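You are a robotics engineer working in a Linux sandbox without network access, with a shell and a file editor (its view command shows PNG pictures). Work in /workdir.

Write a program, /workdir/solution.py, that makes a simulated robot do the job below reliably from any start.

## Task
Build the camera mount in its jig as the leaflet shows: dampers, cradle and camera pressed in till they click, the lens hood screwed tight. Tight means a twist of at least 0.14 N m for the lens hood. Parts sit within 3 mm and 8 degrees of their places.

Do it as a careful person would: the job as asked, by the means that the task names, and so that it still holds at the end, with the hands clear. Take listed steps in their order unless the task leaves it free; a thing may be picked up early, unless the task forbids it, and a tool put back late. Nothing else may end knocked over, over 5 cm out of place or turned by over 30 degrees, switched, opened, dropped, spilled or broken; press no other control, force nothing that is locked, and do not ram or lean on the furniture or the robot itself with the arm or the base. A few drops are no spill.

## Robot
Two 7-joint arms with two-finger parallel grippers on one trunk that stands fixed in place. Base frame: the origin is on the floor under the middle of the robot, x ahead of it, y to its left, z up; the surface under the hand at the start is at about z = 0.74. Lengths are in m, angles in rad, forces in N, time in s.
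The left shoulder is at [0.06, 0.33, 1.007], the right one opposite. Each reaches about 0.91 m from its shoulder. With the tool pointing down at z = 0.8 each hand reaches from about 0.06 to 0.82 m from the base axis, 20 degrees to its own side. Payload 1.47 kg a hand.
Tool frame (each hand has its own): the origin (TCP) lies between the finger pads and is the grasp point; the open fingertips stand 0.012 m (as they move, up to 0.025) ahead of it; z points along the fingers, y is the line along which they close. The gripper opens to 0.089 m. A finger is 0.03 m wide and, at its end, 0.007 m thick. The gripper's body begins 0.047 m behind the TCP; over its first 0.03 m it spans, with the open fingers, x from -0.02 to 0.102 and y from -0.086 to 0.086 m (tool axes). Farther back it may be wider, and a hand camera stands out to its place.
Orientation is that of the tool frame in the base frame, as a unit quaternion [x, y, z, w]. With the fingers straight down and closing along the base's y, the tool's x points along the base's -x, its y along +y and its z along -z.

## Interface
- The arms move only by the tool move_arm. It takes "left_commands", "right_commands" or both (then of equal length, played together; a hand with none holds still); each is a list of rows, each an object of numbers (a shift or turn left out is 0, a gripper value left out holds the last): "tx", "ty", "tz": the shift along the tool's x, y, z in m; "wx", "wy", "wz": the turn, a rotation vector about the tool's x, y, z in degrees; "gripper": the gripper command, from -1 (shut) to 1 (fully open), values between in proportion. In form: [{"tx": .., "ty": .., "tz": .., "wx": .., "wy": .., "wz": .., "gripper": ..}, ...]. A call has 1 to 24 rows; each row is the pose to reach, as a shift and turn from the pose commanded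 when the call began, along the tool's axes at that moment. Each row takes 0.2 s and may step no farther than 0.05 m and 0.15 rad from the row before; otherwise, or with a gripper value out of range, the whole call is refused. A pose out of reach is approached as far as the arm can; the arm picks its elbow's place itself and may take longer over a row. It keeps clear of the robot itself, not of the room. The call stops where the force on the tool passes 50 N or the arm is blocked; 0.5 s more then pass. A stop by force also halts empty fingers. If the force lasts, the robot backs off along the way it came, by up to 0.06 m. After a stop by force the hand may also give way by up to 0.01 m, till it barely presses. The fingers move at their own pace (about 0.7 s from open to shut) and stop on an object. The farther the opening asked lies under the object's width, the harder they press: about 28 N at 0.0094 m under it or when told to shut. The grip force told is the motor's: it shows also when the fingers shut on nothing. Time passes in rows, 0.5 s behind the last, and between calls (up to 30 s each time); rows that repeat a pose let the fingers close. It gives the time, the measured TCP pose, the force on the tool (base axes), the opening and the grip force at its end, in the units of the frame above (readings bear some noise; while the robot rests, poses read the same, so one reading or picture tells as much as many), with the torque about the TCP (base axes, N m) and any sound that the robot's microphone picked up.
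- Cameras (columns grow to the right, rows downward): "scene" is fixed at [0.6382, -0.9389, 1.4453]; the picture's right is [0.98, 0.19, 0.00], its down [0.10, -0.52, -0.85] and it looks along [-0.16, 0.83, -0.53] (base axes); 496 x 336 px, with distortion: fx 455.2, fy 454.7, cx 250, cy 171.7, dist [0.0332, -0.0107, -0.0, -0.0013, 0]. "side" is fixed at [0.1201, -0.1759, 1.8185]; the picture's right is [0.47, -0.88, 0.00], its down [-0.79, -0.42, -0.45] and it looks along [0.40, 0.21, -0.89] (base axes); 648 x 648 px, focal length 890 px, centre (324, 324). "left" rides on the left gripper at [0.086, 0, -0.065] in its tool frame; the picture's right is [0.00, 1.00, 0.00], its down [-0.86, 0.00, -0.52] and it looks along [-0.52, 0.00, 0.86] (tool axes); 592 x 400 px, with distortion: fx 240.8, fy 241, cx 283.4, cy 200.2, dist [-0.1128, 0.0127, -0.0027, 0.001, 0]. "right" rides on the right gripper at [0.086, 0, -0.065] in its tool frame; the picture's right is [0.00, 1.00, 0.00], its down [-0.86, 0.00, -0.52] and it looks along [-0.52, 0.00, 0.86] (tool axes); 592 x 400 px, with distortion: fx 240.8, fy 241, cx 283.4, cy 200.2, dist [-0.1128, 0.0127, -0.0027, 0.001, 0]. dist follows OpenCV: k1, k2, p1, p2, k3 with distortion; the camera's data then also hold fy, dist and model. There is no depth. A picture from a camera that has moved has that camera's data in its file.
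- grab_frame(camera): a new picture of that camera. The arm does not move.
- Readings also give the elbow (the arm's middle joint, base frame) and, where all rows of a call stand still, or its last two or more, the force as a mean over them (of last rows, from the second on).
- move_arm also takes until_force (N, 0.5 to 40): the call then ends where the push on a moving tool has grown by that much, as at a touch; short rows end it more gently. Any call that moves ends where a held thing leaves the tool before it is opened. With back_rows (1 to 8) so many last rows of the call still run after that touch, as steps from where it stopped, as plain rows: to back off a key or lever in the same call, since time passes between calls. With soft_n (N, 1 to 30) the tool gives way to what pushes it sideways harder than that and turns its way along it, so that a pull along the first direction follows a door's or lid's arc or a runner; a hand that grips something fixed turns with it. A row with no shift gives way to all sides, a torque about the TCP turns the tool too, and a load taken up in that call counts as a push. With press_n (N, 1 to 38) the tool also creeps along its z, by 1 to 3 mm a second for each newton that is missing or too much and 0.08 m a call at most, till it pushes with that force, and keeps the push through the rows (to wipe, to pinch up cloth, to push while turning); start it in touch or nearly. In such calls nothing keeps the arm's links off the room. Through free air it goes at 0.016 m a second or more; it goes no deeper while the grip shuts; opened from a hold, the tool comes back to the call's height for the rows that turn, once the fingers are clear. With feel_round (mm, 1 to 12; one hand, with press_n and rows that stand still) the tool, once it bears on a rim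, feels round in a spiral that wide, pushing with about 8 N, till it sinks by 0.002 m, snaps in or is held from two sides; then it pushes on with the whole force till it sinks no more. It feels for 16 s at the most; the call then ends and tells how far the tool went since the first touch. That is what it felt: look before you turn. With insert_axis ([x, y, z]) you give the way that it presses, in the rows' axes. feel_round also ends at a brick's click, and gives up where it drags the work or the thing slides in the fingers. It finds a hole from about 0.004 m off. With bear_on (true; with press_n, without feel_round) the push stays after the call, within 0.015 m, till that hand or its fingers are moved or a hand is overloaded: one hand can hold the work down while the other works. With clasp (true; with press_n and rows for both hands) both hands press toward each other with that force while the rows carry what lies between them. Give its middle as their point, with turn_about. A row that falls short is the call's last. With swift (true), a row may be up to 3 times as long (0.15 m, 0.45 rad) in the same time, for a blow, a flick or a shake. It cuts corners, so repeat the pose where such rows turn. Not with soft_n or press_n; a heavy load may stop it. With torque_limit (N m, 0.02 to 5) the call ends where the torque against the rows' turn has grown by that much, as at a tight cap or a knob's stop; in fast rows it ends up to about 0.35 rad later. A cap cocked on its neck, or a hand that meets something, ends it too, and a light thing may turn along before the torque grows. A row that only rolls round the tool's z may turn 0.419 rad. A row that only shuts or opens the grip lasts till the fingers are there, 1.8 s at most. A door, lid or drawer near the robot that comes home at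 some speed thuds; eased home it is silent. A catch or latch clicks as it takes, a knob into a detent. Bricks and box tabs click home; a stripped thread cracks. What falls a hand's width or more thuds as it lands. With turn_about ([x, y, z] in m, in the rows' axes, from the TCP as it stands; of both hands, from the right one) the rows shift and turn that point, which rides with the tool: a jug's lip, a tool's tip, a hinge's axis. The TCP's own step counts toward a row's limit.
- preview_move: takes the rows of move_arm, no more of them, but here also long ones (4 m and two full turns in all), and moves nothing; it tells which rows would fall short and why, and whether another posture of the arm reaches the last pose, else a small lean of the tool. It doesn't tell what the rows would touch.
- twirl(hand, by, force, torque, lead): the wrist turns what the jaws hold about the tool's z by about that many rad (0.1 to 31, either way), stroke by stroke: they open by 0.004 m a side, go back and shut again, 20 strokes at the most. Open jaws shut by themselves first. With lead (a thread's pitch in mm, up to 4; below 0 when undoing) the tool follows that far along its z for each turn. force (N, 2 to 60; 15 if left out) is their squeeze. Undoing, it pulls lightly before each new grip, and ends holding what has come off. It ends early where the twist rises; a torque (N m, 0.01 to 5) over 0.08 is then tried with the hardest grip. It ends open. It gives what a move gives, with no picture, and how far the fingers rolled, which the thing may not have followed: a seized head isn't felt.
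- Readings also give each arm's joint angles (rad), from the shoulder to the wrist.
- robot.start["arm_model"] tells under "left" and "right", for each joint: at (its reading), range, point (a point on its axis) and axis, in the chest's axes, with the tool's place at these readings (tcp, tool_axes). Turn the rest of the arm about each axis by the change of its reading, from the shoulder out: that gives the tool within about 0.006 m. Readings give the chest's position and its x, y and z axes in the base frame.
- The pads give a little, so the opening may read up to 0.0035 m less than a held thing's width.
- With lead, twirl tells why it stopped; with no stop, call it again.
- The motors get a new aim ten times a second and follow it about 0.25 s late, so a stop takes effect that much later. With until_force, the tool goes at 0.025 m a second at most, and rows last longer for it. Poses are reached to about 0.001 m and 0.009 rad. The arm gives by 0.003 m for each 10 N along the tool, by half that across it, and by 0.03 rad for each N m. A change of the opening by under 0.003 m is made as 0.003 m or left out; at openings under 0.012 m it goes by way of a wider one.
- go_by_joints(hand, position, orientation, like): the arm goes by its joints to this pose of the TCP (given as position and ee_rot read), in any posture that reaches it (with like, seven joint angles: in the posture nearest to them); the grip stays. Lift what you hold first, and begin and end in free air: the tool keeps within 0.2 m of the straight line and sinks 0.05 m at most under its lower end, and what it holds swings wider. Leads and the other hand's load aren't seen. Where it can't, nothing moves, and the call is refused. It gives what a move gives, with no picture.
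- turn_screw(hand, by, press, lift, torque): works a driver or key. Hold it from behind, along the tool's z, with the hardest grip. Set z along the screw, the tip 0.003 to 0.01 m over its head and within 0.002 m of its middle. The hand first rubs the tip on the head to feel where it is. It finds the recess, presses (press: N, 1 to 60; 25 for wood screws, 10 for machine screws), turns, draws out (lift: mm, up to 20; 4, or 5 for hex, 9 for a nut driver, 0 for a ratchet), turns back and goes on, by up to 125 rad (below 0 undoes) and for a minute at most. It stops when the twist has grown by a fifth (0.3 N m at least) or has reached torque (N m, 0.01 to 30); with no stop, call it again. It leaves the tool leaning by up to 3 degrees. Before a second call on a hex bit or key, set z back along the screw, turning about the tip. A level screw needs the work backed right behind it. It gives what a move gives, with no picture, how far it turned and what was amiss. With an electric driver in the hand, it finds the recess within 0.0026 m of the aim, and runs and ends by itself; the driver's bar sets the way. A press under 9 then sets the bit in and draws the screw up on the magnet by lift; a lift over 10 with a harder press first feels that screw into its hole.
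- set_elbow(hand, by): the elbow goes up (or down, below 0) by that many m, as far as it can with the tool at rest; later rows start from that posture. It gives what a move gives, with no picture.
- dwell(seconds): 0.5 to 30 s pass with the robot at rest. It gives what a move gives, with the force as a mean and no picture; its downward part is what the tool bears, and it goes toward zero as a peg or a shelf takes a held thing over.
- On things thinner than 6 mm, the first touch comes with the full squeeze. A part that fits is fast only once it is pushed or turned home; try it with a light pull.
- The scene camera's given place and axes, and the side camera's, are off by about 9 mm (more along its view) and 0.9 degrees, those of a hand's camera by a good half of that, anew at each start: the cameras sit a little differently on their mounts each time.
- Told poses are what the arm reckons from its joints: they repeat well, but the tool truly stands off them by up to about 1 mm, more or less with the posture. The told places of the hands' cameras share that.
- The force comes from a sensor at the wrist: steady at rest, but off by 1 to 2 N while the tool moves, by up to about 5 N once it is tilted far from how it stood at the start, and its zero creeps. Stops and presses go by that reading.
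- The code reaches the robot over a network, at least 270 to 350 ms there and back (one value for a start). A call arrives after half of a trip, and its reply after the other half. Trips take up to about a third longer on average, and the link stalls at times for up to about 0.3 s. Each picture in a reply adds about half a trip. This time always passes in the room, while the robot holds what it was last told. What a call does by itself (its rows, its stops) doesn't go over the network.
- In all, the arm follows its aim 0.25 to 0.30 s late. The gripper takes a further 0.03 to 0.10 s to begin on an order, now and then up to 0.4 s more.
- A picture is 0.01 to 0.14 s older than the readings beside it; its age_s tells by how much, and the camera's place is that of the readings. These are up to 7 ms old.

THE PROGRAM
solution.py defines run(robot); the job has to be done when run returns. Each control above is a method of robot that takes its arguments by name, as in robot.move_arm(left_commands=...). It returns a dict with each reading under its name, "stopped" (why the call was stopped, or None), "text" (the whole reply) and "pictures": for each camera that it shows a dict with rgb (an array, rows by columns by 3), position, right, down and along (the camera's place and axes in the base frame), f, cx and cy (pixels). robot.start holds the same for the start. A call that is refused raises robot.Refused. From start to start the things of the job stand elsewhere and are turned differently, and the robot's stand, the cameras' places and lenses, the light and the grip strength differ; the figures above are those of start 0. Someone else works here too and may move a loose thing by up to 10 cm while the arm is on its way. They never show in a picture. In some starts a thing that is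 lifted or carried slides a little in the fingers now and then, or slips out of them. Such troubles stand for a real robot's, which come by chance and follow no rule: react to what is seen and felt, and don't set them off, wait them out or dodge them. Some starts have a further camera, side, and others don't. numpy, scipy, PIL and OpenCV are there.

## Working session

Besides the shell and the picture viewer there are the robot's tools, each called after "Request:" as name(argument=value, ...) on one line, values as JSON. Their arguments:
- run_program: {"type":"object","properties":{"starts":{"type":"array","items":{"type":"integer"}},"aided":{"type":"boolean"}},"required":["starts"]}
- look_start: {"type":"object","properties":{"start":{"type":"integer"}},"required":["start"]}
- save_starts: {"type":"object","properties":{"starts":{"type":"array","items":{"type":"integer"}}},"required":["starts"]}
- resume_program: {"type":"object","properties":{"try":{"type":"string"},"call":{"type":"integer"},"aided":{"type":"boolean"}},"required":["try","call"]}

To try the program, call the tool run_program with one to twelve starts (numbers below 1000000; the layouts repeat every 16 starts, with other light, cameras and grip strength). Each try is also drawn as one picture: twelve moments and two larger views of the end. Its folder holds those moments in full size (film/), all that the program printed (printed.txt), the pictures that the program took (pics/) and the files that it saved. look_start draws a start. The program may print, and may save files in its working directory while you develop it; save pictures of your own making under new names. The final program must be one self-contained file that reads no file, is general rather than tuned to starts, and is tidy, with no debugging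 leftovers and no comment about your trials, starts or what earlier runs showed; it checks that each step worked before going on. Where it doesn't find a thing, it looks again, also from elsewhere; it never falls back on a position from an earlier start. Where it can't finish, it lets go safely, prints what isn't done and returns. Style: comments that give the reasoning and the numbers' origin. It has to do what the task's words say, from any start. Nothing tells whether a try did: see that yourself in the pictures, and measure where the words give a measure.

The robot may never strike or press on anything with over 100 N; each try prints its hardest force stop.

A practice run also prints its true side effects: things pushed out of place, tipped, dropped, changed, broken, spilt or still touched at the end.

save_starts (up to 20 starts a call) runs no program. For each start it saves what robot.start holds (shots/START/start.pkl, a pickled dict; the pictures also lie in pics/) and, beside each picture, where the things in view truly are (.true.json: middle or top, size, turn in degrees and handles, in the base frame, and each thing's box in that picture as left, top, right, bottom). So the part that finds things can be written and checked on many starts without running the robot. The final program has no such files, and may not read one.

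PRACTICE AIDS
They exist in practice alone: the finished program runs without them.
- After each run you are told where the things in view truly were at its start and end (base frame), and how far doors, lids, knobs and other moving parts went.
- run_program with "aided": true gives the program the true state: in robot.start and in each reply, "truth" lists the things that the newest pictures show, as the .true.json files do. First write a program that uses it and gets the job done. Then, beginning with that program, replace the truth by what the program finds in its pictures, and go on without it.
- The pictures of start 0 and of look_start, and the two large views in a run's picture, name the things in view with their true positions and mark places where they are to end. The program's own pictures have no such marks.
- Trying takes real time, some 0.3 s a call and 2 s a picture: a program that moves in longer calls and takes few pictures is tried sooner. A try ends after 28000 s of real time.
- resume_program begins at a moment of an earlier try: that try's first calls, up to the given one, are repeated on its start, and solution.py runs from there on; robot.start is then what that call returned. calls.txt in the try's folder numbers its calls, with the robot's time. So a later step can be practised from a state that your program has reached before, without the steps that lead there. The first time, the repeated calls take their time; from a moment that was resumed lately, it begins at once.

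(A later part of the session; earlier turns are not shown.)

```bash
cd /workdir; cat dev/p1b_shapes.py dev/p2_view.py dev/p3_table.py
```

```text
# ---------------------------------------------------------------- shapes
# A solid is a list of convex pieces, each given by its corner points.  The sizes (in mm
# here) are measured from pictures; a part's frame has its origin in its middle, z up.

def prism(outline, low, high):
    return np.vstack([np.c_[outline, np.full(len(outline), z)] for z in (low, high)]) * MM


def slab(length, width, low, high, corner=0.0):
    turn = np.radians([q * 90 + a for q in range(4) for a in (np.linspace(0, 90, 6) if corner else [45])])
    way = np.c_[np.cos(turn), np.sin(turn)]
    signs = np.repeat([[1, 1], [-1, 1], [-1, -1], [1, -1]], len(turn) // 4, axis=0)
    return prism(signs * [length / 2 - corner, width / 2 - corner] + corner * way, low, high)


def lathed(*profile):
    """A round piece from (radius, height) pairs."""
    turn = np.arange(32) * np.pi / 16
    return np.vstack([np.c_[r * np.cos(turn), r * np.sin(turn), np.full(32, z)] for r, z in profile]) * MM


BALL, COLLAR = -2.5, 7                  # heights of a damper's ball and of its upper collar's top
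DAMPER = [lathed((3.2, -20), (3.2, -12)), lathed((7.3, -12), (7.3, -10)),
          lathed(*[(9.2 * np.cos(a), BALL + 9.5 * np.sin(a)) for a in np.linspace(-0.8, 0.8, 7)]),
          lathed((7.3, 5), (7.3, COLLAR)), lathed((3.5, COLLAR), (3.5, 14.5), (2, 19.5))]
CRADLE = [slab(108, 58, -6.5, -3.5, 7), slab(64, 46, -3.5, 6.5)]
BODY, BODY_TOP = [slab(57.6, 39.6, -26, 8)], [slab(57.6, 39.6, 7.9, 8)]
BARREL, NOSE, LENS = [lathed((17.3, 8), (17.3, 22))], [lathed((15, 22), (15, 26))], [lathed((12.4, 26))]
HOOD = [lathed((19.3, -9), (20.3, 9))]  # its shaded foot shows a little narrower than it is
PLATE = [slab(122, 78, -4, 0, 9)]       # its frame lies on its top face
CLAMPS = [slab(72, 100, -20, 2), slab(144, 56, -20, 2)]     # where the jig hides the plate's edge
JIG = CLAMPS + [slab(123, 79, -20, 0, 9), slab(171, 117, -26, -19.5)]       # with the plate in it
PLATE_HEIGHT = 25.5 * MM
# The leaflet is a tent; its frame lies in the middle of its front foot, x pointing back.
LEAFLET = [np.array([(x, y, z) for y in (-210, 210) for x, z in ((0, 0), (128, 265), (189, 0))]) * MM]


def leaflet_steps(swell):
    """The leaflet as a stair of boxes, `swell` mm larger all round."""
    return [block((z * 128 / 265 - swell, 189 + swell), [(-210 - swell, 0), (210 + swell, z + 10 + swell),
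                                                         (210 + swell, 0), (-210 - swell, z + 10 + swell)])
            for z in range(0, 265, 10)]


def block(xs, corners):
    return np.array([(x, y, z) for x in xs for y, z in corners]) * MM


def fingers(gap, swell=0.0):
    """Both fingers with their links in the tool frame, tips first, `swell` mm larger all round."""
    tip, half = fingertip(gap) / MM, gap / 2 / MM
    return [block((-15 - swell, 15 + swell),
                  [(side * (half + y), tip + z) for y, z in ((-swell, front + swell), (a + swell, front + swell),
                                                              (b + swell, back), (-swell, back))])
            for front, back, a, b in ((0, -18, 7.3, 7.3), (-18, -41, 8.2, 8.2), (-41, -52, 15, 20), (-52, -72, 27, 42))
            for side in (-1, 1)]


# Behind the fingers: the linkage's root, the body with the wrist, the hand camera and its arm.
HAND = [block(xs, [(y, z) for y in (-half, half) for z in zs])
        for xs, half, zs in (((-20, 20), 62, (-58, -85)), ((-40, 40), 62, (-85, -160)), ((-62, 45), 45, (-140, -260)),
                             ((62, 109), 22, (-45, -95)), ((40, 109), 14, (-95, -175)))]


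def skin(pieces, spacing):
    """Points all over the boxes that bound the pieces."""
    points = []
    for piece in pieces:
        ticks = [np.linspace(a, b, int((b - a) / spacing) + 2) for a, b in zip(piece.min(0), piece.max(0))]
        grid = np.stack(np.meshgrid(*ticks, indexing="ij"), -1)
        shell = np.ones(grid.shape[:3], bool)
        shell[1:-1, 1:-1, 1:-1] = False
        points.append(grid[shell])
    return np.vstack(points)


@functools.lru_cache
def hand_skin(gap_mm):
    return np.vstack([skin(fingers(gap_mm * MM), 4 * MM), skin(HAND, 9 * MM)])


# ---------------------------------------------------------------- pictures

def disc(radius):
    return cv2.getStructuringElement(cv2.MORPH_ELLIPSE, (2 * int(radius) + 1,) * 2)


class View:
    """A hand camera's picture, with its geometry and its colours told apart."""

    def __init__(self, picture, arm, tool):
        self.arm, self.tool, self.gap = arm, tool, arm.gap
        self.focal, self.centre = np.array([picture["f"], picture["fy"]]), np.array([picture["cx"], picture["cy"]])
        self.dist = np.array(picture["dist"], float)
        self.size = np.array(picture["rgb"].shape[1::-1])
        self.maps = self.colour_maps(picture["rgb"].astype(np.float32))
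        self.fingers = moved(self.tool, fingers(self.gap, 0.7))
        self.hand = self.mask(moved(self.tool, fingers(self.gap, 4)))
        self.hand[350:] = True          # the palm

    def colour_maps(self, rgb):
        """Maps that are near 0 on the table and near 1 on what they are named for.

        Colours are taken relative to the table's, which takes out exposure and colour cast.
        In ln(red / blue) the camera's body then reads 0.07, paper 0.11, the fixtures 0.17.
        """
        smooth = cv2.GaussianBlur(rgb, (0, 0), 1.0)
        above_fingers = smooth[:240:3, ::3].reshape(-1, 3) + 1
        if self.arm.table_colour is not None:
            ratio = above_fingers / self.arm.table_colour
            alike = (np.ptp(np.log(ratio), axis=1) < 0.05) & (ratio[:, 1] > 0.6)
            above_fingers = above_fingers[alike] if alike.mean() > 0.1 else self.arm.table_colour[None]
        self.arm.table_colour = np.median(above_fingers, axis=0)
        r, g, b = np.moveaxis(rgb / self.arm.table_colour, 2, 0)
        warmth = np.log((smooth[..., 0] / self.arm.table_colour[0] + 0.03)
                        / (smooth[..., 2] / self.arm.table_colour[2] + 0.03))
        light = (r + g + b) / 3
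        return {"blue": np.maximum(b - r, 0) / 0.68, "red": np.maximum(np.minimum(r - b, r + 2 * b - 3 * g), 0),
                "orange": np.maximum(np.minimum(r - b, 3 * (g - b)) - 0.1, 0), "dark": (1 - light) / 0.7,
                "light": light, "warmth": warmth, "pale": np.minimum(np.abs(warmth), 0.1) / 0.1}

    @property
    def camera(self):
        return self.tool @ self.arm.mount

    @property
    def eye(self):
        return self.camera[:3, 3]

    def pinhole(self, points):
        P = apply(inv(self.camera), points)
        return P[..., :2] / np.maximum(P[..., 2:], 1e-3)

    def project(self, points):
        """Pixels of points; those beyond the lens's field land far outside the picture."""
        x, y = np.moveaxis(self.pinhole(points), -1, 0)
        k1, k2, p1, p2, k3 = self.dist
        r = np.minimum(x * x + y * y, 5)
        scale = 1 + r * (k1 + r * (k2 + r * k3))
        return self.centre + self.focal * np.stack([x * scale + 2 * p1 * x * y + p2 * (r + 2 * x * x),
                                                    y * scale + 2 * p2 * x * y + p1 * (r + 2 * y * y)], -1)

    def rays(self, pixels):
        """Unit directions of sight, in the base frame."""
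        pixels = np.asarray(pixels, float)
        flat = cv2.undistortPointsIter(((pixels - self.centre) / self.focal).reshape(-1, 1, 2), np.eye(3), self.dist,
                                       None, None, (cv2.TERM_CRITERIA_COUNT, 25, 0)).reshape(-1, 2)
        return unit(np.c_[flat, np.ones(len(flat))] @ self.camera[:3, :3].T).reshape(pixels.shape[:-1] + (3,))

    def inside(self, pixels, margin=3):
        return ((pixels > margin) & (pixels < self.size - 1 - margin)).all(-1)

    @staticmethod
    def sample(image, pixels, order=1):
        return ndimage.map_coordinates(image, [pixels[..., 1], pixels[..., 0]], order=order, mode="nearest")

    def hulls(self, pieces):
        """For each convex piece, the corners that bound it in this view, in order, and their pinhole coordinates.

        What lies behind the camera, or less than 20 mm before it, is cut off.
        """
        for piece in pieces:
            depth = apply(inv(self.camera), piece)[:, 2:] - 0.02
            front = depth[:, 0] > 0
            if front.any():
                a, b = piece[front][:, None], depth[front][:, None]
                cuts = a + (piece[~front] - a) * b / (b - depth[~front])
                piece = np.vstack([piece[front], cuts.reshape(-1, 3)])
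                flat = self.pinhole(piece)
                order = cv2.convexHull(flat.astype(np.float32), returnPoints=False)[:, 0]
                yield piece[order], flat[order]

    def covers(self, pieces, points, margin=0.0):
        """Which points lie, in the picture, within any of the pieces or `margin` pixels round them."""
        flat, covered = self.pinhole(points), np.zeros(np.shape(points)[:-1], bool)
        for _, corners in self.hulls(pieces):
            outward = unit(np.roll(corners, -1, 0) - corners) @ [[0, -1], [1, 0]]
            covered |= (flat @ outward.T - (corners * outward).sum(1)).max(-1) < margin / self.focal[0]
        return covered

    def mask(self, pieces, margin=0):
        """The pixels that the pieces fill, and `margin` more round them."""
        filled = np.zeros(self.size[::-1], np.uint8)
        for corners, _ in self.hulls(pieces):
            # Straight edges are bent by the lens, so each is drawn in eight parts.
            rim = np.linspace(corners, np.roll(corners, -1, 0), 8, endpoint=False, axis=1).reshape(-1, 3)
            cv2.fillPoly(filled, [np.clip(np.round(self.project(rim)), -3e4, 3e4).astype(np.int32)], 1)
        return cv2.dilate(filled, disc(margin)) > 0

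    def pixel(self, level):
        """The size in mm of a pixel on that level."""
        return (self.eye[2] - level) / self.focal[0] / MM

    def tallest(self, level):
        """For each pixel, how tall (mm) a thing of its colour can be.

        Those are the fixtures, the hood, a damper or the cradle, and the camera.  The blur drops
        thin fringes of mixed colour and narrow shadows, which would pass for the camera's grey and black.
        """
        warmth, light, tall = self.maps["warmth"], self.maps["light"], np.zeros(self.size[::-1], np.float32)
        grey = ((warmth > 0.045) & (warmth < 0.125)) | ((light < 0.46) & (np.abs(warmth) < 0.35))
        for height, blur, mask in ((14, 1, warmth > 0.06), (19, 0.3, self.maps["orange"] > 0.3),
                                   (41, 0.3, (self.maps["red"] > 0.3) | (self.maps["blue"] > 0.35)),
                                   (53, 3.5 / self.pixel(level), grey)):
            mask = (cv2.GaussianBlur(mask.astype(np.float32), (0, 0), blur) > 0.6).astype(np.uint8)
            tall[cv2.morphologyEx(mask, cv2.MORPH_CLOSE, disc(2.5 * blur)) > 0] = height
        return tall

    def outline(self, pieces, hiding=()):
        """Points every 2 pixels along a solid's outline, with their pixels and outward normals there."""
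        points, tangents = [np.empty((0, 3))], [np.empty((0, 3))]
        for i, (corners, flat) in enumerate(self.hulls(pieces)):
            steps = np.roll(corners, -1, 0) - corners
            lengths = np.minimum(np.linalg.norm(np.roll(flat, -1, 0) - flat, axis=1) * self.focal[0], 2000)
            along = np.interp(np.arange(1, lengths.sum(), 2), np.r_[0, np.cumsum(lengths)], np.arange(len(flat) + 1))
            side = along.astype(int)
            spots = corners[side] + steps[side] * (along - side)[:, None]
            free = ~self.covers(pieces[:i] + pieces[i + 1:], spots, 0.5) & ~self.covers(hiding, spots, 2)
            points.append(spots[free])
            tangents.append(unit(steps[side][free]))
        points, tangents = np.vstack(points), np.vstack(tangents)
        seen = self.inside(self.project(points))
        points, pixels = points[seen], self.project(points[seen])
        return points, pixels, unit(self.project(points + 0.1 * MM * tangents[seen]) - pixels) @ [[0, -1], [1, 0]]

    def edges(self, name, pixels, normals, reach):
        """How far along each normal the map falls most steeply, and that slope (per pixel)."""
        t = np.arange(-reach - 2, reach + 2.1, 0.5)
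        profile = self.sample(self.maps[name], pixels[:, None] + t[:, None] * normals[:, None])
        slope = -2 * ndimage.gaussian_filter1d(profile, 1.5, axis=1, order=1)
        best = 4 + (slope * np.exp(-0.3 * (t / reach) ** 2))[:, 4:-4].argmax(1)
        a, b, c = (slope[np.arange(len(best)), best + k] for k in (-1, 0, 1))
        return t[best] + 0.5 * np.clip((a - c) / np.minimum(2 * (a - 2 * b + c), -1e-9), -1, 1), b


def fit(layers, views, T, spread, axes=np.eye(3), reach=8, calibrate=False):
    """Move a model from the pose T till its outlines lie on the edges in the pictures.

    Each layer is (map's name, pieces, pieces that hide them).  `spread` is how far off T may
    be: three shifts (mm) and three turns (degrees) about `axes`; edges are sought `reach`
    pixels far.  With `calibrate`, the camera's place on the hand is fitted too, helped by
    the fingertips' outlines.  Returns the pose and the share of the outline that lies
    within a pixel of an edge.
    """
    arm, mount = views[0].arm, views[0].arm.mount
    # After the pose: the blur's pull on all edges (pixels), the mount, the fingers' play (pixels).
    sigma = np.r_[np.multiply(spread[:3], MM), np.radians(spread[3:]), 0.2, [6 * MM] * 3, [0.01] * 3, 2.0]
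    x = np.zeros(14 if calibrate else 7)

    def placed(x):
        change = x * sigma[:len(x)]
        if calibrate:
            arm.mount = mount @ pose(change[7:10], rot(change[10:13]))
        return pose(T[:3, 3] + axes @ change[:3], rot(axes @ change[3:6]) @ T[:3, :3])

    def misses(x):
        P, result = placed(x), []
        for view, on_model, points, found, normals in marks:
            pixels = view.project(apply(P, points) if on_model else points)
            if not on_model:
                pixels[:, 0] += np.sign(pixels[:, 0] - view.centre[0]) * x[13] * sigma[13]
            result.append(((pixels - found) * normals).sum(1) + x[6] * sigma[6])
        return np.concatenate(result)

    for span in (reach, reach * 0.7, reach * 0.4 + 1, 2.5, 2):
        P, marks, total = placed(x), [], 0
        for view in views:
            outlines = [(True, name, moved(P, pieces), moved(P, hiding) + view.fingers)
                        for name, pieces, hiding in layers]
            if calibrate and span <= 6:
                hand = moved(view.tool @ pose([0, 0, -1.4 * MM]), fingers(view.gap + 1.3 * MM))
                outlines.append((False, "dark", hand[:2], hand[2:]))
            for on_model, name, pieces, hiding in outlines:
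                points, pixels, normals = view.outline(pieces, hiding)
                offset, slope = view.edges(name, pixels, normals, span)
                found, clear = pixels + offset[:, None] * normals, slope > 0.04
                points = apply(inv(P), points) if on_model else points
                marks.append((view, on_model, points[clear], found[clear], normals[clear]))
                total += len(points)
        for _ in range(3):
            r = misses(x)
            if len(r) < 6:
                return placed(0 * x), 0.0
            J = np.array([(misses(x + 1e-3 * step) - r) / 1e-3 for step in np.eye(len(x))]).T
            # Neighbouring points err alike: a view counts as 20 readings good to 0.3 pixels.
            weight = 20 * len(views) / len(r) / 0.3 ** 2 / (1 + (r / (0.5 * span)) ** 2) ** 2
            x = x - np.linalg.solve(J.T @ (J * weight[:, None]) + np.eye(len(x)), J.T @ (weight * r) + x)
    return placed(x), float((np.abs(misses(x)) < 1).sum() / total)


# ---------------------------------------------------------------- the table

CELL = 2 * MM
GRID = np.stack(np.meshgrid(np.arange(0.27, 1.13, CELL), np.arange(-0.56, 0.56, CELL), indexing="ij"), -1)


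def cell_of(points):
    index = np.round((np.asarray(points)[..., :2] - GRID[0, 0]) / CELL).astype(int)
    return np.clip(index, 0, np.array(GRID.shape[:2]) - 1)


def paint(chart, piece, value):
    return cv2.fillConvexPoly(chart, cv2.convexHull(cell_of(piece)[:, ::-1].astype(np.int32)), value)


def charts(views, images, unseen, height, cells=GRID):
    """One image of each view laid on a level plane, masked where that view shows nothing of use."""
    points, layers = np.dstack([cells, np.full(cells.shape[:2], height)]), []
    for view, image, blind in zip(views, images, unseen):
        pixels = view.project(points)
        layers.append(np.ma.array(view.sample(image, pixels, 0),
                                  mask=~view.inside(pixels) | view.sample(view.hand | blind, pixels, 0)))
    return np.ma.stack(layers)


class Table:
    """How high things stand over the table, and what room that leaves a hand."""

    MARGINS = (2, 4, 6, 9, 12)          # mm

    def __init__(self):
        self.level = 0.74               # as the robot's sheet has it, till the plate is measured
        self.top = np.ones(GRID.shape[:2], bool)                # where the table is
        self.loose = np.zeros(GRID.shape[:2], np.float32)       # heights in mm, from pictures
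        self.set_solids([])

    def chart(self, views, name, height, hiding=()):
        """The mean of a map over the views, laid on the plane at that height over the table."""
        return charts(views, [view.maps[name] for view in views], [view.mask(hiding, 4) for view in views],
                      self.level + height).mean(0)

    def find_top(self, views):
        """The table top is what the largest stretch of its colour spans."""
        bare = ndimage.binary_opening((self.chart(views, "pale", 0) < 0.5).filled(False), iterations=3)
        labels, count = ndimage.label(bare)
        if not count:
            raise Setback("the table was not found")
        largest = labels == 1 + np.bincount(labels.ravel())[1:].argmax()
        self.top = ndimage.binary_erosion(paint(np.zeros_like(self.loose), GRID[largest], 1))

    def find_rectangle(self, views, name, height, hiding, inner, outer, yaws):
        """The pose at which a map is highest within `inner` against the rest of `outer`.

        Both rectangles are given as (from x, to x, half y).  A true match stands out by 0.5 or more.
        """
        image = np.clip(self.chart(views, name, height, hiding).filled(0), 0, 1) * self.top
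        n = int(np.hypot(np.abs(outer[:2]).max(), outer[2]) / CELL)
        offsets, found, best = np.moveaxis(np.mgrid[-n:n + 1, -n:n + 1], 0, -1) * CELL, None, 0.35
        for yaw in yaws:
            x, y = np.moveaxis(offsets @ about("z", yaw)[:2, :2], -1, 0)
            core, whole = ((x > a) & (x < b) & (np.abs(y) < half) for a, b, half in (inner, outer))
            rim = whole & ~core
            match = cv2.filter2D(image, -1, core / core.sum() - rim / rim.sum(), borderType=cv2.BORDER_CONSTANT)
            if match.max() > best:
                spot = GRID.reshape(-1, 2)[match.argmax()]
                found, best = pose(np.r_[spot, self.level + height], about("z", yaw)), match.max()
        if found is None:
            raise Setback("the leaflet or the plate was not found")
        return found

    def set_solids(self, pieces):
        """Enter the things whose shape and place are known."""
        self.solid = np.zeros_like(self.loose)
        for piece in sorted(pieces, key=lambda piece: piece[:, 2].max()):
            paint(self.solid, piece, (piece[:, 2].max() - self.level) / MM)
        self.swell()

    def swell(self):
        self.heights = np.maximum(self.loose, self.solid)
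        swollen = [cv2.dilate(self.heights, disc(margin * MM / CELL + 0.5)) for margin in self.MARGINS]
        self.swollen = [np.where(h > 0, self.level + (h + margin) * MM, 0) for h, margin in zip(swollen, self.MARGINS)]

    def note(self, views, known, centre=None, without=()):
        """Carve the loose things' heights from views: a spot is taken if all see a thing there that may be so tall.

        One view can only clear a spot, and where the `known` solids hide it from all, it stays
        as it was.  `without` is the part to be picked; what it stands on ends under it.
        """
        window = np.s_[:, :] if centre is None else tuple(np.s_[max(i - 90, 0):i + 90] for i in cell_of(centre))
        unseen = [view.mask(known, 3) for view in views]
        images = [np.where(view.mask(without, 4), 99, view.tallest(self.level)) for view in views]
        old, new = self.loose[window], 0
        for height in (3, 13, 18, 26, 33, 40, 46, 52):
            tall = charts(views, images, unseen, self.level + height * MM, GRID[window])
            taken = ((tall.min(0) >= height) & (tall.min(0) < 99)).filled(True)
            witnesses = (tall < 99).filled(False).sum(0)
            new = np.where(taken & ((witnesses > 1) | (old > height)), height + 1, new)
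        self.loose[window] = ndimage.grey_opening(new, size=(2, 2))
        if without:
            corners = np.vstack(without)
            under = cv2.dilate(paint(np.zeros_like(self.loose), corners, 1), disc(1)) > 0
            self.loose[under] = np.minimum(self.loose[under], max(0, (corners[:, 2].min() - self.level) // MM))
        self.swell()

    def enter(self, pieces):
        """Enter a loose part that was put, or left, at a known place."""
        corners = np.vstack(pieces)
        paint(self.loose, corners, (corners[:, 2].max() - self.level) / MM)
        self.swell()

    def room(self, points):
        """The margin in mm (12 at most) that points keep from all things; 0 if under 2, or if they touch the table."""
        if points[:, 2].min() < self.level + 1.2 * MM:
            return 0
        index, room = tuple(cell_of(points).T), 0
        for margin, tops in zip(self.MARGINS, self.swollen):
            if (points[:, 2] < tops[index]).any():
                break
            room = margin
        return room

    def clearance(self):
        """For each cell, how far off the nearest thing or edge is."""
        return ndimage.distance_transform_edt(self.top & (self.heights == 0)) * CELL

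    def bulky_things(self):
        """The middles of the loose things that are over 30 mm tall and, unlike a damper, as broad."""
        labels, count = ndimage.label(ndimage.binary_opening(self.loose > 30, disc(0.014 / CELL)))
        return [np.r_[GRID[labels == i + 1].mean(0), self.level + 0.02] for i in range(count)]
```

```bash
cd /workdir; cat dev/p4_parts.py
```

```text
# ---------------------------------------------------------------- the parts

@dataclass(eq=False)
class Grasp:
    tool: np.ndarray                    # the tool's pose in the part's frame
    gap: float                          # what the shut fingers read
    opening: float
    cost: float
    use: str                            # "fit": it can be fitted so; "pass": handed over; "shift": only moved


def grasp(R, height, gap, slack, cost, use, across=0.0, depth=0.0):
    """A grasp with the part's axis at `height` lying `depth` behind the fingertips and `across` off their middle.

    R is the tool's orientation; the fingers open `slack` wider than the part.  All in mm.
    """
    on_pads = [across * MM, 0, fingertip(gap * MM) - depth * MM]
    return Grasp(pose(UP * height * MM - R @ on_pads, R), gap * MM, (gap + slack) * MM, cost, use)


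def side_grasps(height, *ways):
    """Grasps from above on a part that has fallen on its side, for (yaw, gap) pairs."""
    return [grasp(attitude(yaw, side * (90 + tilt)), height, gap, 14, 10 + abs(tilt) / 10, "shift", 0, 8)
            for yaw, gap in ways for side in (1, -1) for tilt in (0, 20, -20, 38, 60)]


def foot_grasps(yaw, height, gap, offsets=(0,)):
    """Grasps on a part that stands on its head, from which the other hand takes it by its top."""
    middle = [grasp(attitude(yaw, 180 + pitch), height - corner_drop(pitch), gap, 14, abs(pitch) / 5, "pass")
              for pitch in (0, 15, -15, 30, -30)]
    return [replace(each, tool=shifted(each.tool, [x * MM, 0, 0])) for each in middle for x in offsets]


def corner_drop(pitch):
    """How much lower (mm) than its middle the corner of a pitched fingertip, 30 mm wide, lies."""
    return 15 * abs(np.sin(np.radians(pitch)))


@dataclass(eq=False)
class Kind:
    name: str
    colour: str                         # the map in which it is sought
    area: tuple                         # least and most of that colour which it shows, mm2
    patch: float                        # height of that patch's middle in the part's frame, mm
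    layers: list                        # for fit()
    solid: list
    turn: int                           # it is the same when turned about its z by this
    rests: list                         # orientations to try in a fit
    grasps: list
    sure: float                         # a fit with a smaller share of its outline on edges is not it
    seats: list                         # its places in the plate's frame
    lead_in: float                      # how far over its seat it first meets its counterpart
    push: float                         # the most that it is pushed with: half again what it takes to click
    fallen: "Kind" = None               # the same part fallen over, if that takes other rests or layers

    @property
    def turns(self):
        return [pose(rotation=about("z", yaw)) for yaw in range(0, 360, self.turn)]

    def posed(self, upward):
        """The description that suits the part when its axis has that upward component."""
        return self.fallen if self.fallen and upward < 0.5 else self


def tilted(degrees, step, axes="y"):
    """Orientations with that tilt, at every `step` of yaw."""
    return [about("z", yaw) @ about(axis, degrees)
            for axis in axes for yaw in range(0, 360 if degrees % 180 else 180, step)]


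UPTURNED = about("x", 180)


# A standing damper is held by its upper stem with the fingertips 2 mm over the collar, which then
# takes the push.  A lying one is held by the ball, 9.5 mm off the pads' middle so that the stem
# stands free for the other hand; where that leaves no room, anyhow, to lay it in the open first.
DAMPER_GRASPS = (
    [grasp(attitude(0, pitch), COLLAR + 2 + 6.4 * np.tan(np.radians(abs(pitch))), 7, 17, abs(pitch) / 8, "fit")
     for pitch in (0, 10, -10, 20, -20, 30, -30)]
    + [grasp(attitude(0, side * 90 + tilt), BALL, 17.8, 12, cost, "pass" if across > 0 else "shift",
             side * across, depth)
       for side in (1, -1) for across in (9.5, 0, -9.5)
       for tilt, depth, cost in ((0, 6, 0), (0, 3.5, 3), (12, 4, 3), (-12, 4, 3), (25, 4, 5), (-25, 4, 5))]
    + [grasp(attitude(0, 90) @ about("z", 90), 0, 39, 12, cost, "shift", across, depth)
       for across in (0, 9.5, -9.5) for depth, cost in ((6, 6), (3.5, 9))])
# The cradle is held across its pocket, the fingertips 2 mm over the flange.  Held along it, the
# fingers would be in the way of the dampers' stems, so that is only good for moving it.
# Upturned, it is held by one end of its flange, which leaves the middle to the other hand.
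CRADLE_GRASPS = ([grasp(attitude(yaw, pitch), -1.5 + corner_drop(pitch), gap, 13, abs(pitch) / 4 + yaw / 30,
                        "shift" if yaw or abs(pitch) > 16 else "fit")
                  for yaw, gap in ((0, 45.1), (90, 63.1)) for pitch in (0, 8, -8, 16, -16, 25, -25)]
                 + foot_grasps(0, 2, 57.1, (37, -37)))
# The camera is held across its body, the fingertips 6 mm over where the cradle's walls will be.
CAMERA_GRASPS = ([grasp(attitude(yaw, pitch), -10 + corner_drop(pitch), gap, 14, abs(pitch) / 6 + yaw / 90, "fit")
                  for yaw, gap in ((0, 40), (90, 58)) for pitch in (0, 10, -10, 20, -20, 30, -30, 38, -38, 45, -45)]
                 + side_grasps(-9, (0, 40), (90, 58)) + foot_grasps(90, -10, 58))
# The hood is held with the fingertips 3.5 mm over the table.
HOOD_GRASPS = ([grasp(attitude(0, pitch), -5.5 + corner_drop(pitch), 40.4, 14, abs(pitch) / 5, "fit")
                for pitch in (0, 12, -12, 22, -22, 32, -32)]
               + side_grasps(0, (0, 39.6)) + foot_grasps(0, 5.5, 40.4))


def seats(height, spots=((0, 0),)):
    return [pose(np.array([x, y, height]) * MM) for x, y in spots]


DAMPERS = Kind("damper", "blue", (130, 700), BALL, [("blue", DAMPER, [])], DAMPER, 15,
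               tilted(0, 180) + tilted(90, 30), DAMPER_GRASPS, 0.75,
               seats(12, itertools.product((43, -43), (19, -19))), 8 * MM, 25)
CRADLES = Kind("cradle", "red", (2500, 9000), -3.5, [("red", CRADLE, [])], CRADLE, 180,
               tilted(0, 15), CRADLE_GRASPS, 0.7, seats(25.5), 13 * MM, 36)
CAMERAS = Kind("camera", "dark", (550, 2000), 18,
               [("dark", LENS, []), ("dark", BARREL, NOSE), ("pale", BODY, BARREL + NOSE),
                ("light", BODY_TOP, BARREL + NOSE)], BODY + BARREL + NOSE, 180,
               tilted(0, 15), CAMERA_GRASPS, 0.5, seats(48), 10 * MM, 35)
HOODS = Kind("lens hood", "orange", (300, 2000), 0, [("orange", HOOD, [])], HOOD, 15,
             tilted(0, 180), HOOD_GRASPS, 0.6, seats(81), 2 * MM, 3)
CRADLES.fallen = replace(CRADLES, rests=tilted(180, 15))
# At 133 degrees the camera rests on a short edge and the rim of its lens.
CAMERAS.fallen = replace(CAMERAS, patch=-9, rests=tilted(90, 20, "xy") + tilted(133, 20) + tilted(180, 20),
                         layers=[("pale", BODY, BARREL + NOSE)])
HOODS.fallen = replace(HOODS, rests=tilted(90, 30) + [UPTURNED])
KINDS = (DAMPERS, CRADLES, CAMERAS, HOODS)      # in the leaflet's order


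def patches(kind, view, level, known):
    """Lines of sight to the patches of a kind's colour and size that show whole and are no known thing."""
    mask = (view.maps[kind.colour] > (0.72 if kind is CAMERAS else 0.4)).astype(np.uint8)
    if kind is CAMERAS:                 # bridge the bright ring round the lens; drop holes and the plate's rim
        mask[np.abs(view.maps["warmth"]) > 0.35] = 0
        pixel = view.pixel(level + 30 * MM)
        mask = cv2.morphologyEx(mask, cv2.MORPH_CLOSE, disc(2.5 / pixel + 1))
        mask = cv2.morphologyEx(mask, cv2.MORPH_OPEN, disc(8 / pixel))
    count, labels, stats, _ = cv2.connectedComponentsWithStats(mask)
    cut = set(labels[view.hand]) | set(labels[[0, -1]].ravel()) | set(labels[:, [0, -1]].ravel())
    rays = []
    for label in set(np.flatnonzero(stats[:, cv2.CC_STAT_AREA] > 15)) - cut - {0}:
        rim = cv2.convexHull(np.argwhere(labels == label)[:, ::-1].astype(np.int32))[:, 0]
        sight = view.rays(rim)
        if len(rim) < 3 or sight[:, 2].max() > -0.2:
            continue
        moments = cv2.moments(((level + 20 * MM - view.eye[2]) * sight[:, :2] / sight[:, 2:] / MM).astype(np.float32))
        if not moments["m00"]:
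            continue
        ray = unit(np.array([moments["m10"] / moments["m00"] * MM, moments["m01"] / moments["m00"] * MM,
                             level + 20 * MM - view.eye[2]]))
        area = moments["m00"] * -ray[2]
        if kind.area[0] < area < kind.area[1] * 1.6 and not view.covers(known, view.eye + ray * 0.1):
            rays.append(ray)
    return rays


def sightings(kind, views, level, known):
    """The points in which lines of sight to a kind's patches meet, those that most views agree on first."""
    lines = [(view.eye, ray) for view in views for ray in patches(kind, view, level, known)]
    tolerance = (3 + np.sqrt(kind.area[0]) / 5) * MM
    found = []
    while len(lines) > 1:
        eyes, rays = (np.array(column) for column in zip(*lines))
        across = np.eye(3) - rays[:, :, None] * rays[:, None]
        options = []
        for i, j in itertools.combinations(range(len(lines)), 2):
            if angle(rays[i], rays[j]) > 10 and np.linalg.norm(eyes[i] - eyes[j]) > 0.02:
                point = np.linalg.solve(across[i] + across[j], across[i] @ eyes[i] + across[j] @ eyes[j])
                agree = np.linalg.norm(np.einsum("nij,nj->ni", across, point - eyes), axis=1) < tolerance
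                if agree[i] and agree[j] and -0.01 < point[2] - level < 0.13:
                    options.append((agree.sum() - (point[2] - level), agree))    # of equals, the lower one
        if not options:
            break
        agree = max(options, key=lambda option: option[0])[1]
        found.append(np.linalg.solve(across[agree].sum(0), np.einsum("nij,nj->i", across[agree], eyes[agree])))
        lines = [line for line, used in zip(lines, agree) if not used]
    return found


def lowest(kind, P):
    return min(apply(P, piece)[:, 2].min() for piece in kind.solid)


def on_table(kind, spot, R, level):
    return pose(np.r_[spot[:2], level - lowest(kind, pose(rotation=R))], R)


def measure(kind, views, point, level):
    """The pose of the part whose patch lies at `point`, or None if it has not the part's shape.

    It is taken to lie flat on the table unless a freer fit, which has more ways to err, is clearly better.
    """
    def best_fit(guesses, spread):
        best = None, 0
        for guess in guesses:
            if best[1] < 0.95:
                tried = fit(kind.layers, views, guess, spread, reach=14 if kind is CRADLES else 8)
                best = max(best, tried, key=lambda result: result[1])
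        return best

    guesses = [pose(point - R[:, 2] * kind.patch * MM, R) for R in kind.rests]
    P, share = best_fit([on_table(kind, guess[:3, 3], guess[:3, :3], level) for guess in guesses],
                        (6, 6, 0.5, 0.01, 0.01, 15))
    if share < 0.85:
        free, free_share = best_fit(guesses, (6, 6, 5, 6, 6, 15))
        if free_share > share + 0.15 or share < kind.sure:
            P, share = free, free_share
    if share < kind.sure or not face_up(kind, views, P):
        return kind.fallen and measure(kind.fallen, views, point, level)
    if kind is CAMERAS.fallen and P[2, 2] > -0.5:
        return barrel_end(views, P)
    return way_up(views, P) if kind is HOODS else P


def black(views, points):
    return all(np.median(view.sample(view.maps["dark"], view.project(points))) > 0.75 for view in views)


def face_up(kind, views, P):
    """Whether a camera shows its lens, or a cradle the walls of its pocket: their edges fall by 0.03 a pixel or more."""
    if kind is CRADLES:
        pocket = moved(P, [slab(60, 42, 0, 1)])
        return np.median(np.hstack([view.edges("red", *view.outline(pocket, view.fingers)[1:], 5)[1]
                                    for view in views])) > 0.017
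    return kind is not CAMERAS or black(views, apply(P, LENS[0] * [0.6, 0.6, 1]))


def barrel_end(views, P):
    """A lying camera's pose with its black barrel at the right end of the body; None if neither end has one."""
    return next((guess for guess in (P, P @ pose((0, 0, -18 * MM), UPTURNED))
                 if black(views, apply(guess, [UP * 17 * MM]) + UP * 17 * MM)), None)


def way_up(views, P):
    """A hood's pose with its mouth at the right end: inside, that shows a radius of 17.4 mm, its foot 16.3."""
    P = P if P[2, 2] > 0 else P @ pose(rotation=UPTURNED)
    beyond = []
    for view in views:
        _, pixels, normals = view.outline(moved(P, [lathed((16.8, 9))]), view.fingers)
        beyond += list(view.edges("dark", pixels, normals, 3)[0])
    return P if sum(beyond) >= 0 else P @ pose(rotation=UPTURNED)
```

```bash
cd /workdir; sed -n 1,380p dev/p5_job.py
```

```text
# ---------------------------------------------------------------- getting about

CLEAR = 62 * MM                         # over the table; the tallest loose thing, the camera, has 52 mm


@dataclass(eq=False)
class Hold:
    """An arm's grasp on a part at `place`: in the base frame while planning, in the tool frame once held."""
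    arm: Arm
    kind: Kind
    grasp: Grasp
    place: np.ndarray
    cost: float = 0.0
    seat: np.ndarray = None

    @property
    def tool(self):
        return self.place @ self.grasp.tool


def cheapest(holds):
    return min(filter(None, holds), key=lambda hold: hold.cost, default=None)


def way_out(T):
    """The steepest direction in which the pads slide along a part's sides."""
    return unit(UP - T[:3, 1] * T[2, 1])


def flat_distance(a, b):
    return np.linalg.norm(a[:2] - b[:2])


class Bench:
    """The arms at the table: what is known to stand there, and how they get about and look."""

    def __init__(self, robot):
        self.arms = {name: Arm(robot, name) for name in SIDE}
        self.refused = robot.Refused
        self.table = Table()
        self.leaflet = self.plate = None
        self.jig = None                 # the plate's pose at the calibration
        self.measured_by = None         # the arm in whose reckoning the plate's pose is; they differ by 1 mm
        self.fitted = []                # (kind, seat) of the parts that are in
        self.leads = None               # for each kind, where loose parts were seen; None if that is out of date
        self.screwed, self.tight = 0, False             # the lens hood's turn so far (rad), and its state
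        self.setbacks = 0

    def built(self, kinds=KINDS):
        """The fitted parts' pieces, in the plate's frame."""
        return [piece for kind, seat in self.fitted if kind in kinds for piece in moved(seat, kind.solid)]

    def open_seats(self, kind):
        return [seat for seat in kind.seats if not any(seat is taken for _, taken in self.fitted)]

    def known(self):
        return moved(self.leaflet, LEAFLET) + moved(self.plate, JIG + self.built())

    def update_table(self, leaflet_error=4):
        self.table.set_solids(moved(self.leaflet, leaflet_steps(leaflet_error)) + moved(self.plate, JIG + self.built()))

    # -- travel

    def body(self, arm):
        """Points all over a hand and its load, in the tool frame."""
        points = hand_skin(round(arm.gap / MM))
        if arm.load:
            points = np.vstack([points, apply(arm.load.place, skin(arm.load.kind.solid, 4 * MM))])
        return points

    def passable(self, arm, stops, room):
        """Whether straight legs between the stops stay in reach and keep as much room as their ends have.

        Of an arm that has strayed from its easy postures it is only asked that it ends in one.
        """
        roll, strayed = arm.joints[6], arm.posture(stops[0]) is None
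        for A, B in zip(stops, stops[1:]):
            if np.allclose(A, B):
                continue
            q, turn, needed = arm.posture(B), arm.turn_between(A, roll, B), min(room(A), room(B))
            n = 4 * int(1 + max(np.linalg.norm(B[:3, 3] - A[:3, 3]) / 0.06, abs(turn) / 30))
            path = [between(A, B, turn, i / n) for i in range(1, n + 1)]
            if any(room(T) < needed for T in path[:-1]):
                return False
            if not strayed and any(arm.posture(T) is None for T in path[3::4]):
                return False
            roll = roll if q is None else q[6]
        return arm.posture(stops[-1]) is not None

    def travel(self, arm, goal):
        """Up, over and down to a pose; higher or nearer to the robot where the straight way isn't free."""
        body = self.body(arm)

        def room(T):
            return min(self.table.room(apply(T, body)), 9)

        def raised(T, height, back=0.0):
            rise = max(0, self.table.level + height - apply(T, body)[:, 2].min())
            return shifted(T, [-np.clip(T[0, 3] - 0.42, 0, back), 0, rise])

        def above(T):                   # nothing overhangs, so straight up is always free
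            options = [shifted(raised(T, CLEAR), UP * rise) for rise in np.arange(0, 0.08, 0.01)]
            options.sort(key=lambda T: -room(T))
            return next((T for T in options if arm.posture(T) is not None), raised(T, CLEAR))

        start = arm.tool
        first, last = above(start), above(goal)
        for needed, height, back in itertools.product((9, 2), (CLEAR, 0.09, 0.13, 0.18, 0.3), (0, 0.05, 0.12, 0.25)):
            stops = [first, raised(first, height, back), raised(last, height, back), last]
            if min(room(stops[1]), room(stops[2])) >= needed and self.passable(arm, stops, room):
                break
        else:
            raise Setback(f"the {arm.name} hand has no free way")
        for previous, stop in zip([start] + stops, stops + [goal]):
            if not np.allclose(previous, stop, atol=0.3 * MM):
                arm.line(stop)
            if stop is stops[2]:
                arm.lift_elbow()

    def park(self, arm):
        """Out to its own side, high over the table, with the elbow up again."""
        if not arm.parked:
            goal = pose((0.42, arm.side * 0.66, 1.08), attitude(180 + arm.side * 40))
            # By its joints the tool may stray 0.2 m, so first it has to be well off the leaflet and the table.
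            if arm.tool[2, 3] < self.table.level + 0.2 or arm.tool[0, 3] > 0.55:
                self.travel(arm, goal)
            arm.by_joints(goal)
            arm.parked = True

    def use(self, arm):
        self.park(self.arms[OTHER[arm.name]])
        return arm

    # -- looking

    def can_look(self, arm, T, target):
        points = apply(T, np.vstack([self.body(arm), hand_skin(round(FULL_GAP / MM))]))
        sight = np.linspace(target, (T @ arm.mount)[:3, 3], 30)[6:]
        return (points[:, 2].min() > self.table.level + CLEAR - 5 * MM and self.table.room(points) >= 12
                and self.table.room(sight) > 0 and arm.posture(T) is not None)

    def look_from(self, arm, poses):
        views = []
        for T in poses:
            self.travel(self.use(arm), T)
            if arm.gap < 0.08:
                arm.grip(FULL_GAP)                      # open fingers hide the least
            views.append(arm.look())
        return views

    def peek(self, target, arms=None, again=0):
        """Two close pictures of a spot, 0.12 m apart and as steep as can be; other ones after each setback."""
        turns = np.roll((0, -30, 30, -60, 60), -self.setbacks - again).tolist() + [-90, 90, -130, 130]
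        for arm in arms or sorted(self.arms.values(), key=lambda arm: flat_distance(arm.shoulder, target)):
            for (pitch, distance, above), turn in itertools.product(
                    ((12, 0.18, 12), (25, 0.18, 12), (35, 0.18, 16), (15, 0.23, 12), (40, 0.24, 20)), turns):
                yaw = 180 + arm.bearing(pose(target)) + turn
                poses = [arm.viewpoint(target, yaw, pitch, distance, above, aside) for aside in (-0.06, 0.06)]
                if all(self.can_look(arm, T, target) for T in poses):
                    return self.look_from(arm, poses)
        return []

    def survey(self):
        """Three pictures with each hand from 0.43 m up, well over the leaflet; other ones after each setback."""
        views, shift = [], wrap(self.setbacks, 3) * 0.04
        for arm in self.arms.values():
            views += self.look_from(arm, [arm.viewpoint(np.array([x + shift / 2, arm.side * y + shift, 0.74]),
                                                        180 + 300 * shift, pitch, 0.43, 0)
                                          for x, y, pitch in ((0.55, 0.3, 30), (0.42, 0.18, 20), (0.58, 0.06, 34))])
        return views

    def sighted(self, kind, views):
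        """Where views show loose parts of a kind; first those that fell onto the jig, since they are in the way."""
        floor = np.where(self.table.solid > 0, self.table.solid + 2.5, 12 if kind is CAMERAS else -6) * MM
        floor[~self.table.top] = np.inf
        points = [point for point in sightings(kind, views, self.table.level, moved(self.leaflet, LEAFLET))
                  if point[2] > self.table.level + floor[tuple(cell_of(point))]]
        return sorted(points, key=lambda point: self.table.solid[tuple(cell_of(point))] == 0)

    def take_stock(self, views):
        self.leads = {kind: self.sighted(kind, views) for kind in KINDS}
        self.table.note(views[:6], self.known())
        # A camera that has fallen on its side shows no lens to know it by.
        self.leads[CAMERAS] += sorted(self.table.bulky_things(), key=lambda at: flat_distance(at, self.plate[:3, 3]))[:1]

    def calibrate(self, arm, plate):
        """Fit the camera's place on the hand to five pictures from all round the plate; returns its pose too."""
        target, poses = plate[:3, 3], []
        for turn, first in ((-125, (0, 0.22, 18)), (-70, (20, 0.18, 7)), (0, (30, 0.2, 7)),
                            (60, (-5, 0.2, 12)), (125, (15, 0.19, 2))):
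            options = (arm.viewpoint(target, 180 + arm.bearing(plate) + arm.side * turn * share, *how)
                       for share in (1, 0.8, 0.6)
                       for how in (first, (-15, 0.2, 18), (10, 0.2, 7), (20, 0.2, 7), (30, 0.21, 7), (35, 0.23, 16)))
            poses += itertools.islice((T for T in options if self.can_look(arm, T, target)), 1)
        views, share = self.look_from(arm, poses), 0
        # The told place may be 10 mm off, which shows twice from opposite sides: 25 pixels.  So the
        # whole outline is caught first; then only the corners count, which the clamps leave free.
        for reach, hiding in ((36, []), (8, CLAMPS)) if len(views) > 2 else ():
            plate, share = fit([("dark", PLATE, hiding)], views, plate, (10, 10, 10, 0.01, 0.01, 5),
                               reach=reach, calibrate=True)
        if share < 0.6:
            arm.mount = arm.told_mount
            raise Setback(f"the {arm.name} camera could not be calibrated on the plate")
        return plate, views

    def get_bearings(self):
        """Find the leaflet and the plate, calibrate both cameras, and note where all else lies."""
        for arm in self.arms.values():
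            self.park(arm)
        views, table = self.survey(), self.table
        table.find_top(views)
        leaflet = table.find_rectangle(views, "pale", 0, [], (0, 0.04, 0.21), (-0.02, 0.04, 0.235), range(-45, 46, 3))
        self.leaflet, share = fit([("pale", LEAFLET, [])], views, leaflet, (15, 15, 0.01, 0.01, 0.01, 4), reach=12)
        if share < 0.2:
            raise Setback("the leaflet was not found")
        self.plate = table.find_rectangle(views, "dark", PLATE_HEIGHT, moved(self.leaflet, LEAFLET),
                                          (-0.061, 0.061, 0.039), (-0.069, 0.069, 0.047), range(0, 180, 5))
        self.update_table(leaflet_error=18)             # till the cameras are calibrated
        heights = []
        for arm in reversed(self.arms.values()):
            self.plate, close = self.calibrate(arm, self.plate)
            heights.append(self.plate[2, 3])
            views += close
        self.table.level = np.mean(heights) - PLATE_HEIGHT
        self.leaflet[2, 3] = self.table.level
        self.leaflet = fit([("pale", LEAFLET, [])], views[:6], self.leaflet, (15, 15, 0.01, 0.01, 0.01, 4), reach=8)[0]
        self.update_table()
        self.take_stock(views)
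        self.jig, self.measured_by = self.plate, arm

    def find(self, kind):
        """The pose of a loose part of that kind, with the things round it entered in the table."""
        leads, followed = self.leads[kind], 0
        while leads:
            lead = leads.pop(0)
            views = self.peek(lead)
            if not views:
                continue
            points = sorted(self.sighted(kind, views), key=lambda point: flat_distance(point, lead))
            for point in [point for point in points[:1] if flat_distance(point, lead) < 0.03] + [lead]:
                P = measure(kind, views, point, self.table.level)
                if P is not None and not any(np.linalg.norm(P[:3, 3] - (self.plate @ seat)[:3, 3]) < 0.01
                                             for _, seat in self.fitted):
                    self.table.note(views, self.known(), P[:3, 3], moved(P, kind.solid))
                    leads.append(P[:3, 3])              # at the back: after a setback, another comes first
                    return P
            if followed < 3:                            # it may have been moved
                leads[:0] = [point for point in points if flat_distance(point, lead) >= 0.03
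                             and all(flat_distance(point, other) > 0.02 for other in leads)][:1]
                followed += 1
        self.leads = None
        raise Setback(f"no loose {kind.name} was where it had been seen")

    def landmarks(self):
        """The layers by which the assembly is measured: the dampers that are in, later the cradle.

        Unlike the dark parts, they can't be taken for a shadow.
        """
        lead = DAMPERS if self.open_seats(CRADLES) else CRADLES
        return [(lead.colour, moved(seat, lead.solid), self.built(KINDS[2:]))
                for kind, seat in self.fitted if kind is lead]

    def remeasure(self, views):
        """Fit the plate's pose anew, within the 1 mm of play that it has in the jig and the arms' own errors."""
        outline = [("dark", PLATE, CLAMPS + self.built())] if self.open_seats(CRADLES) else []
        plate, share = fit(self.landmarks() + outline, views, self.plate, (1.5, 1.5, 0.5, 0.01, 0.01, 1), reach=5)
        if share < 0.7 or not near(plate, self.jig, 4 * MM, 2):
            return False
        self.plate = plate
        self.update_table()
        return True

    def drift(self, view):
        """How far off its measured place the assembly shows in one picture: the arm's error varies with its posture."""
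        if self.landmarks():
            plate, share = fit(self.landmarks(), [view], self.plate, (0.5, 0.5, 0.01, 0.01, 0.01, 0.01), reach=4)
            if share > 0.7 and near(plate, self.plate, 1.5 * MM, 1):
                return (plate - self.plate)[:3, 3]
            if share < 0.2 and not self.open_seats(DAMPERS):        # fewer dampers may all be hidden by the hand
                raise Setback("the assembly is not in its jig")
        return np.zeros(3)

    def in_seat(self, kind, seat, views):
        """Whether a part is within 5 mm and 10 degrees of its seat; from there a hood centres itself when turned."""
        S = self.plate @ seat
        P, share = fit(kind.layers, views, S, (2, 2, 2, 3, 3, 3), reach=6)
        return share > 0.6 * kind.sure and angle(P[:3, 2], UP) < 10 and np.linalg.norm((P - S)[:3, 3]) < 5 * MM

    def inspect(self, arm):
        """Measure the assembly anew, and see that a part which may be loose is in its seat.

        That is a hood which has had no turn yet.  What clicked is fast unless it was heard to
        pop out, and must not be pulled at: the plate would come out of the jig with it.
        """
        popped = any(each.popped for each in self.arms.values())
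        doubted = [(kind, seat) for kind, seat in self.fitted
                   if kind is self.fitted[-1][0] and (popped or kind is HOODS and not self.screwed)]
        target = self.plate[:3, 3] + UP * max([seat[2, 3] / 2 for _, seat in self.fitted], default=0)
        measured, self.measured_by = False, arm
        for again in range(3):
            views = self.peek(target, [arm], again)
            if not views:
                return
            measured = measured or self.remeasure(views)
            doubted = [(kind, seat) for kind, seat in doubted if not self.in_seat(kind, seat, views)]
            if measured and not doubted:
                break
        for kind, seat in doubted:
            self.vacate(seat)
            self.leads[kind].insert(0, apply(self.plate, seat[:3, 3]))
        if doubted:
            raise Setback(f"the {doubted[0][0].name} is not in its seat")

    def vacate(self, seat):
        self.fitted = [part for part in self.fitted if part[1] is not seat]
        self.screwed, self.tight = 0, False
        self.update_table()


# ---------------------------------------------------------------- the job

class Job(Bench):
    """Choosing grasps, and handling the parts."""

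    # -- planning

    def hold(self, arm, kind, grasp, P):
        """The easiest of the ways, alike for the part, in which an arm can have a grasp on it at P."""
        hand, options = hand_skin(round(grasp.opening / MM)), []
        for turn in kind.turns:
            T = P @ turn @ grasp.tool
            if angle(T[:3, 2], -UP) < 63 and arm.stretch(T) < 0.72:
                room = min(self.table.room(apply(shifted(T, rise * way_out(T)), hand)) for rise in (0, 0.02))
                if room:
                    cost = grasp.cost + arm.strain(T) + 20 / room + 12 * abs(T[2, 1])
                    options.append(Hold(arm, kind, grasp, P @ turn, cost))
        lift = np.clip(self.table.level + CLEAR - lowest(kind, P), kind.lead_in + 0.03, CLEAR)
        return next((hold for hold in sorted(options, key=lambda hold: hold.cost)
                     if all(arm.posture(shifted(hold.tool, rise * UP)) is not None for rise in (0, lift))), None)

    def hold_at_seat(self, arm, kind, grasp):
        holds = []
        for seat in self.open_seats(kind):
            hold = self.hold(arm, kind, grasp, self.plate @ seat)
            if hold:
                hold.seat = seat
                holds.append(hold)
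        return cheapest(holds)

    def plan(self, kind, P, endings):
        """The best pick of a part at P from which it can be fitted, by that hand or after a hand-over."""
        picks = []
        for arm, grasp in itertools.product(self.arms.values(), kind.grasps):
            ending = endings.get((arm, grasp))
            if grasp.use == "pass":
                ending = endings[self.arms[OTHER[arm.name]], kind.grasps[0]]
            pick = (ending or grasp.use == "pass") and self.hold(arm, kind, grasp, P)
            if pick:
                pick.cost += ending.cost if ending else 30      # the taker has to stand it on the table first
                picks.append(pick)
        return cheapest(picks)

    def resting_place(self, arm, kind, grasp, endings=None):
        """A hold that sets the part down in the open; with `endings`, so that it can be fitted from there."""
        size = max(np.linalg.norm(piece, axis=1).max() for piece in kind.solid)
        spots = sorted(GRID[::10, ::10][self.table.clearance()[::10, ::10] > size + 0.025],
                       key=lambda spot: flat_distance(spot, np.array([0.5, 0])))        # in easy reach of both hands
        for spot in spots[self.setbacks % 4 * 10:][:60:3]:                              # others after a setback
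            holds = [self.hold(arm, kind, grasp, on_table(kind, spot, R, self.table.level))
                     for R in kind.posed(-grasp.tool[2, 2]).rests]
            for hold in sorted(filter(None, holds), key=lambda hold: hold.cost)[:12:3]:
                if endings is None or self.plan(kind, hold.place, endings):
                    return hold
        return None

    # -- handling

    def sight(self, arm, kind, P, spread):
```

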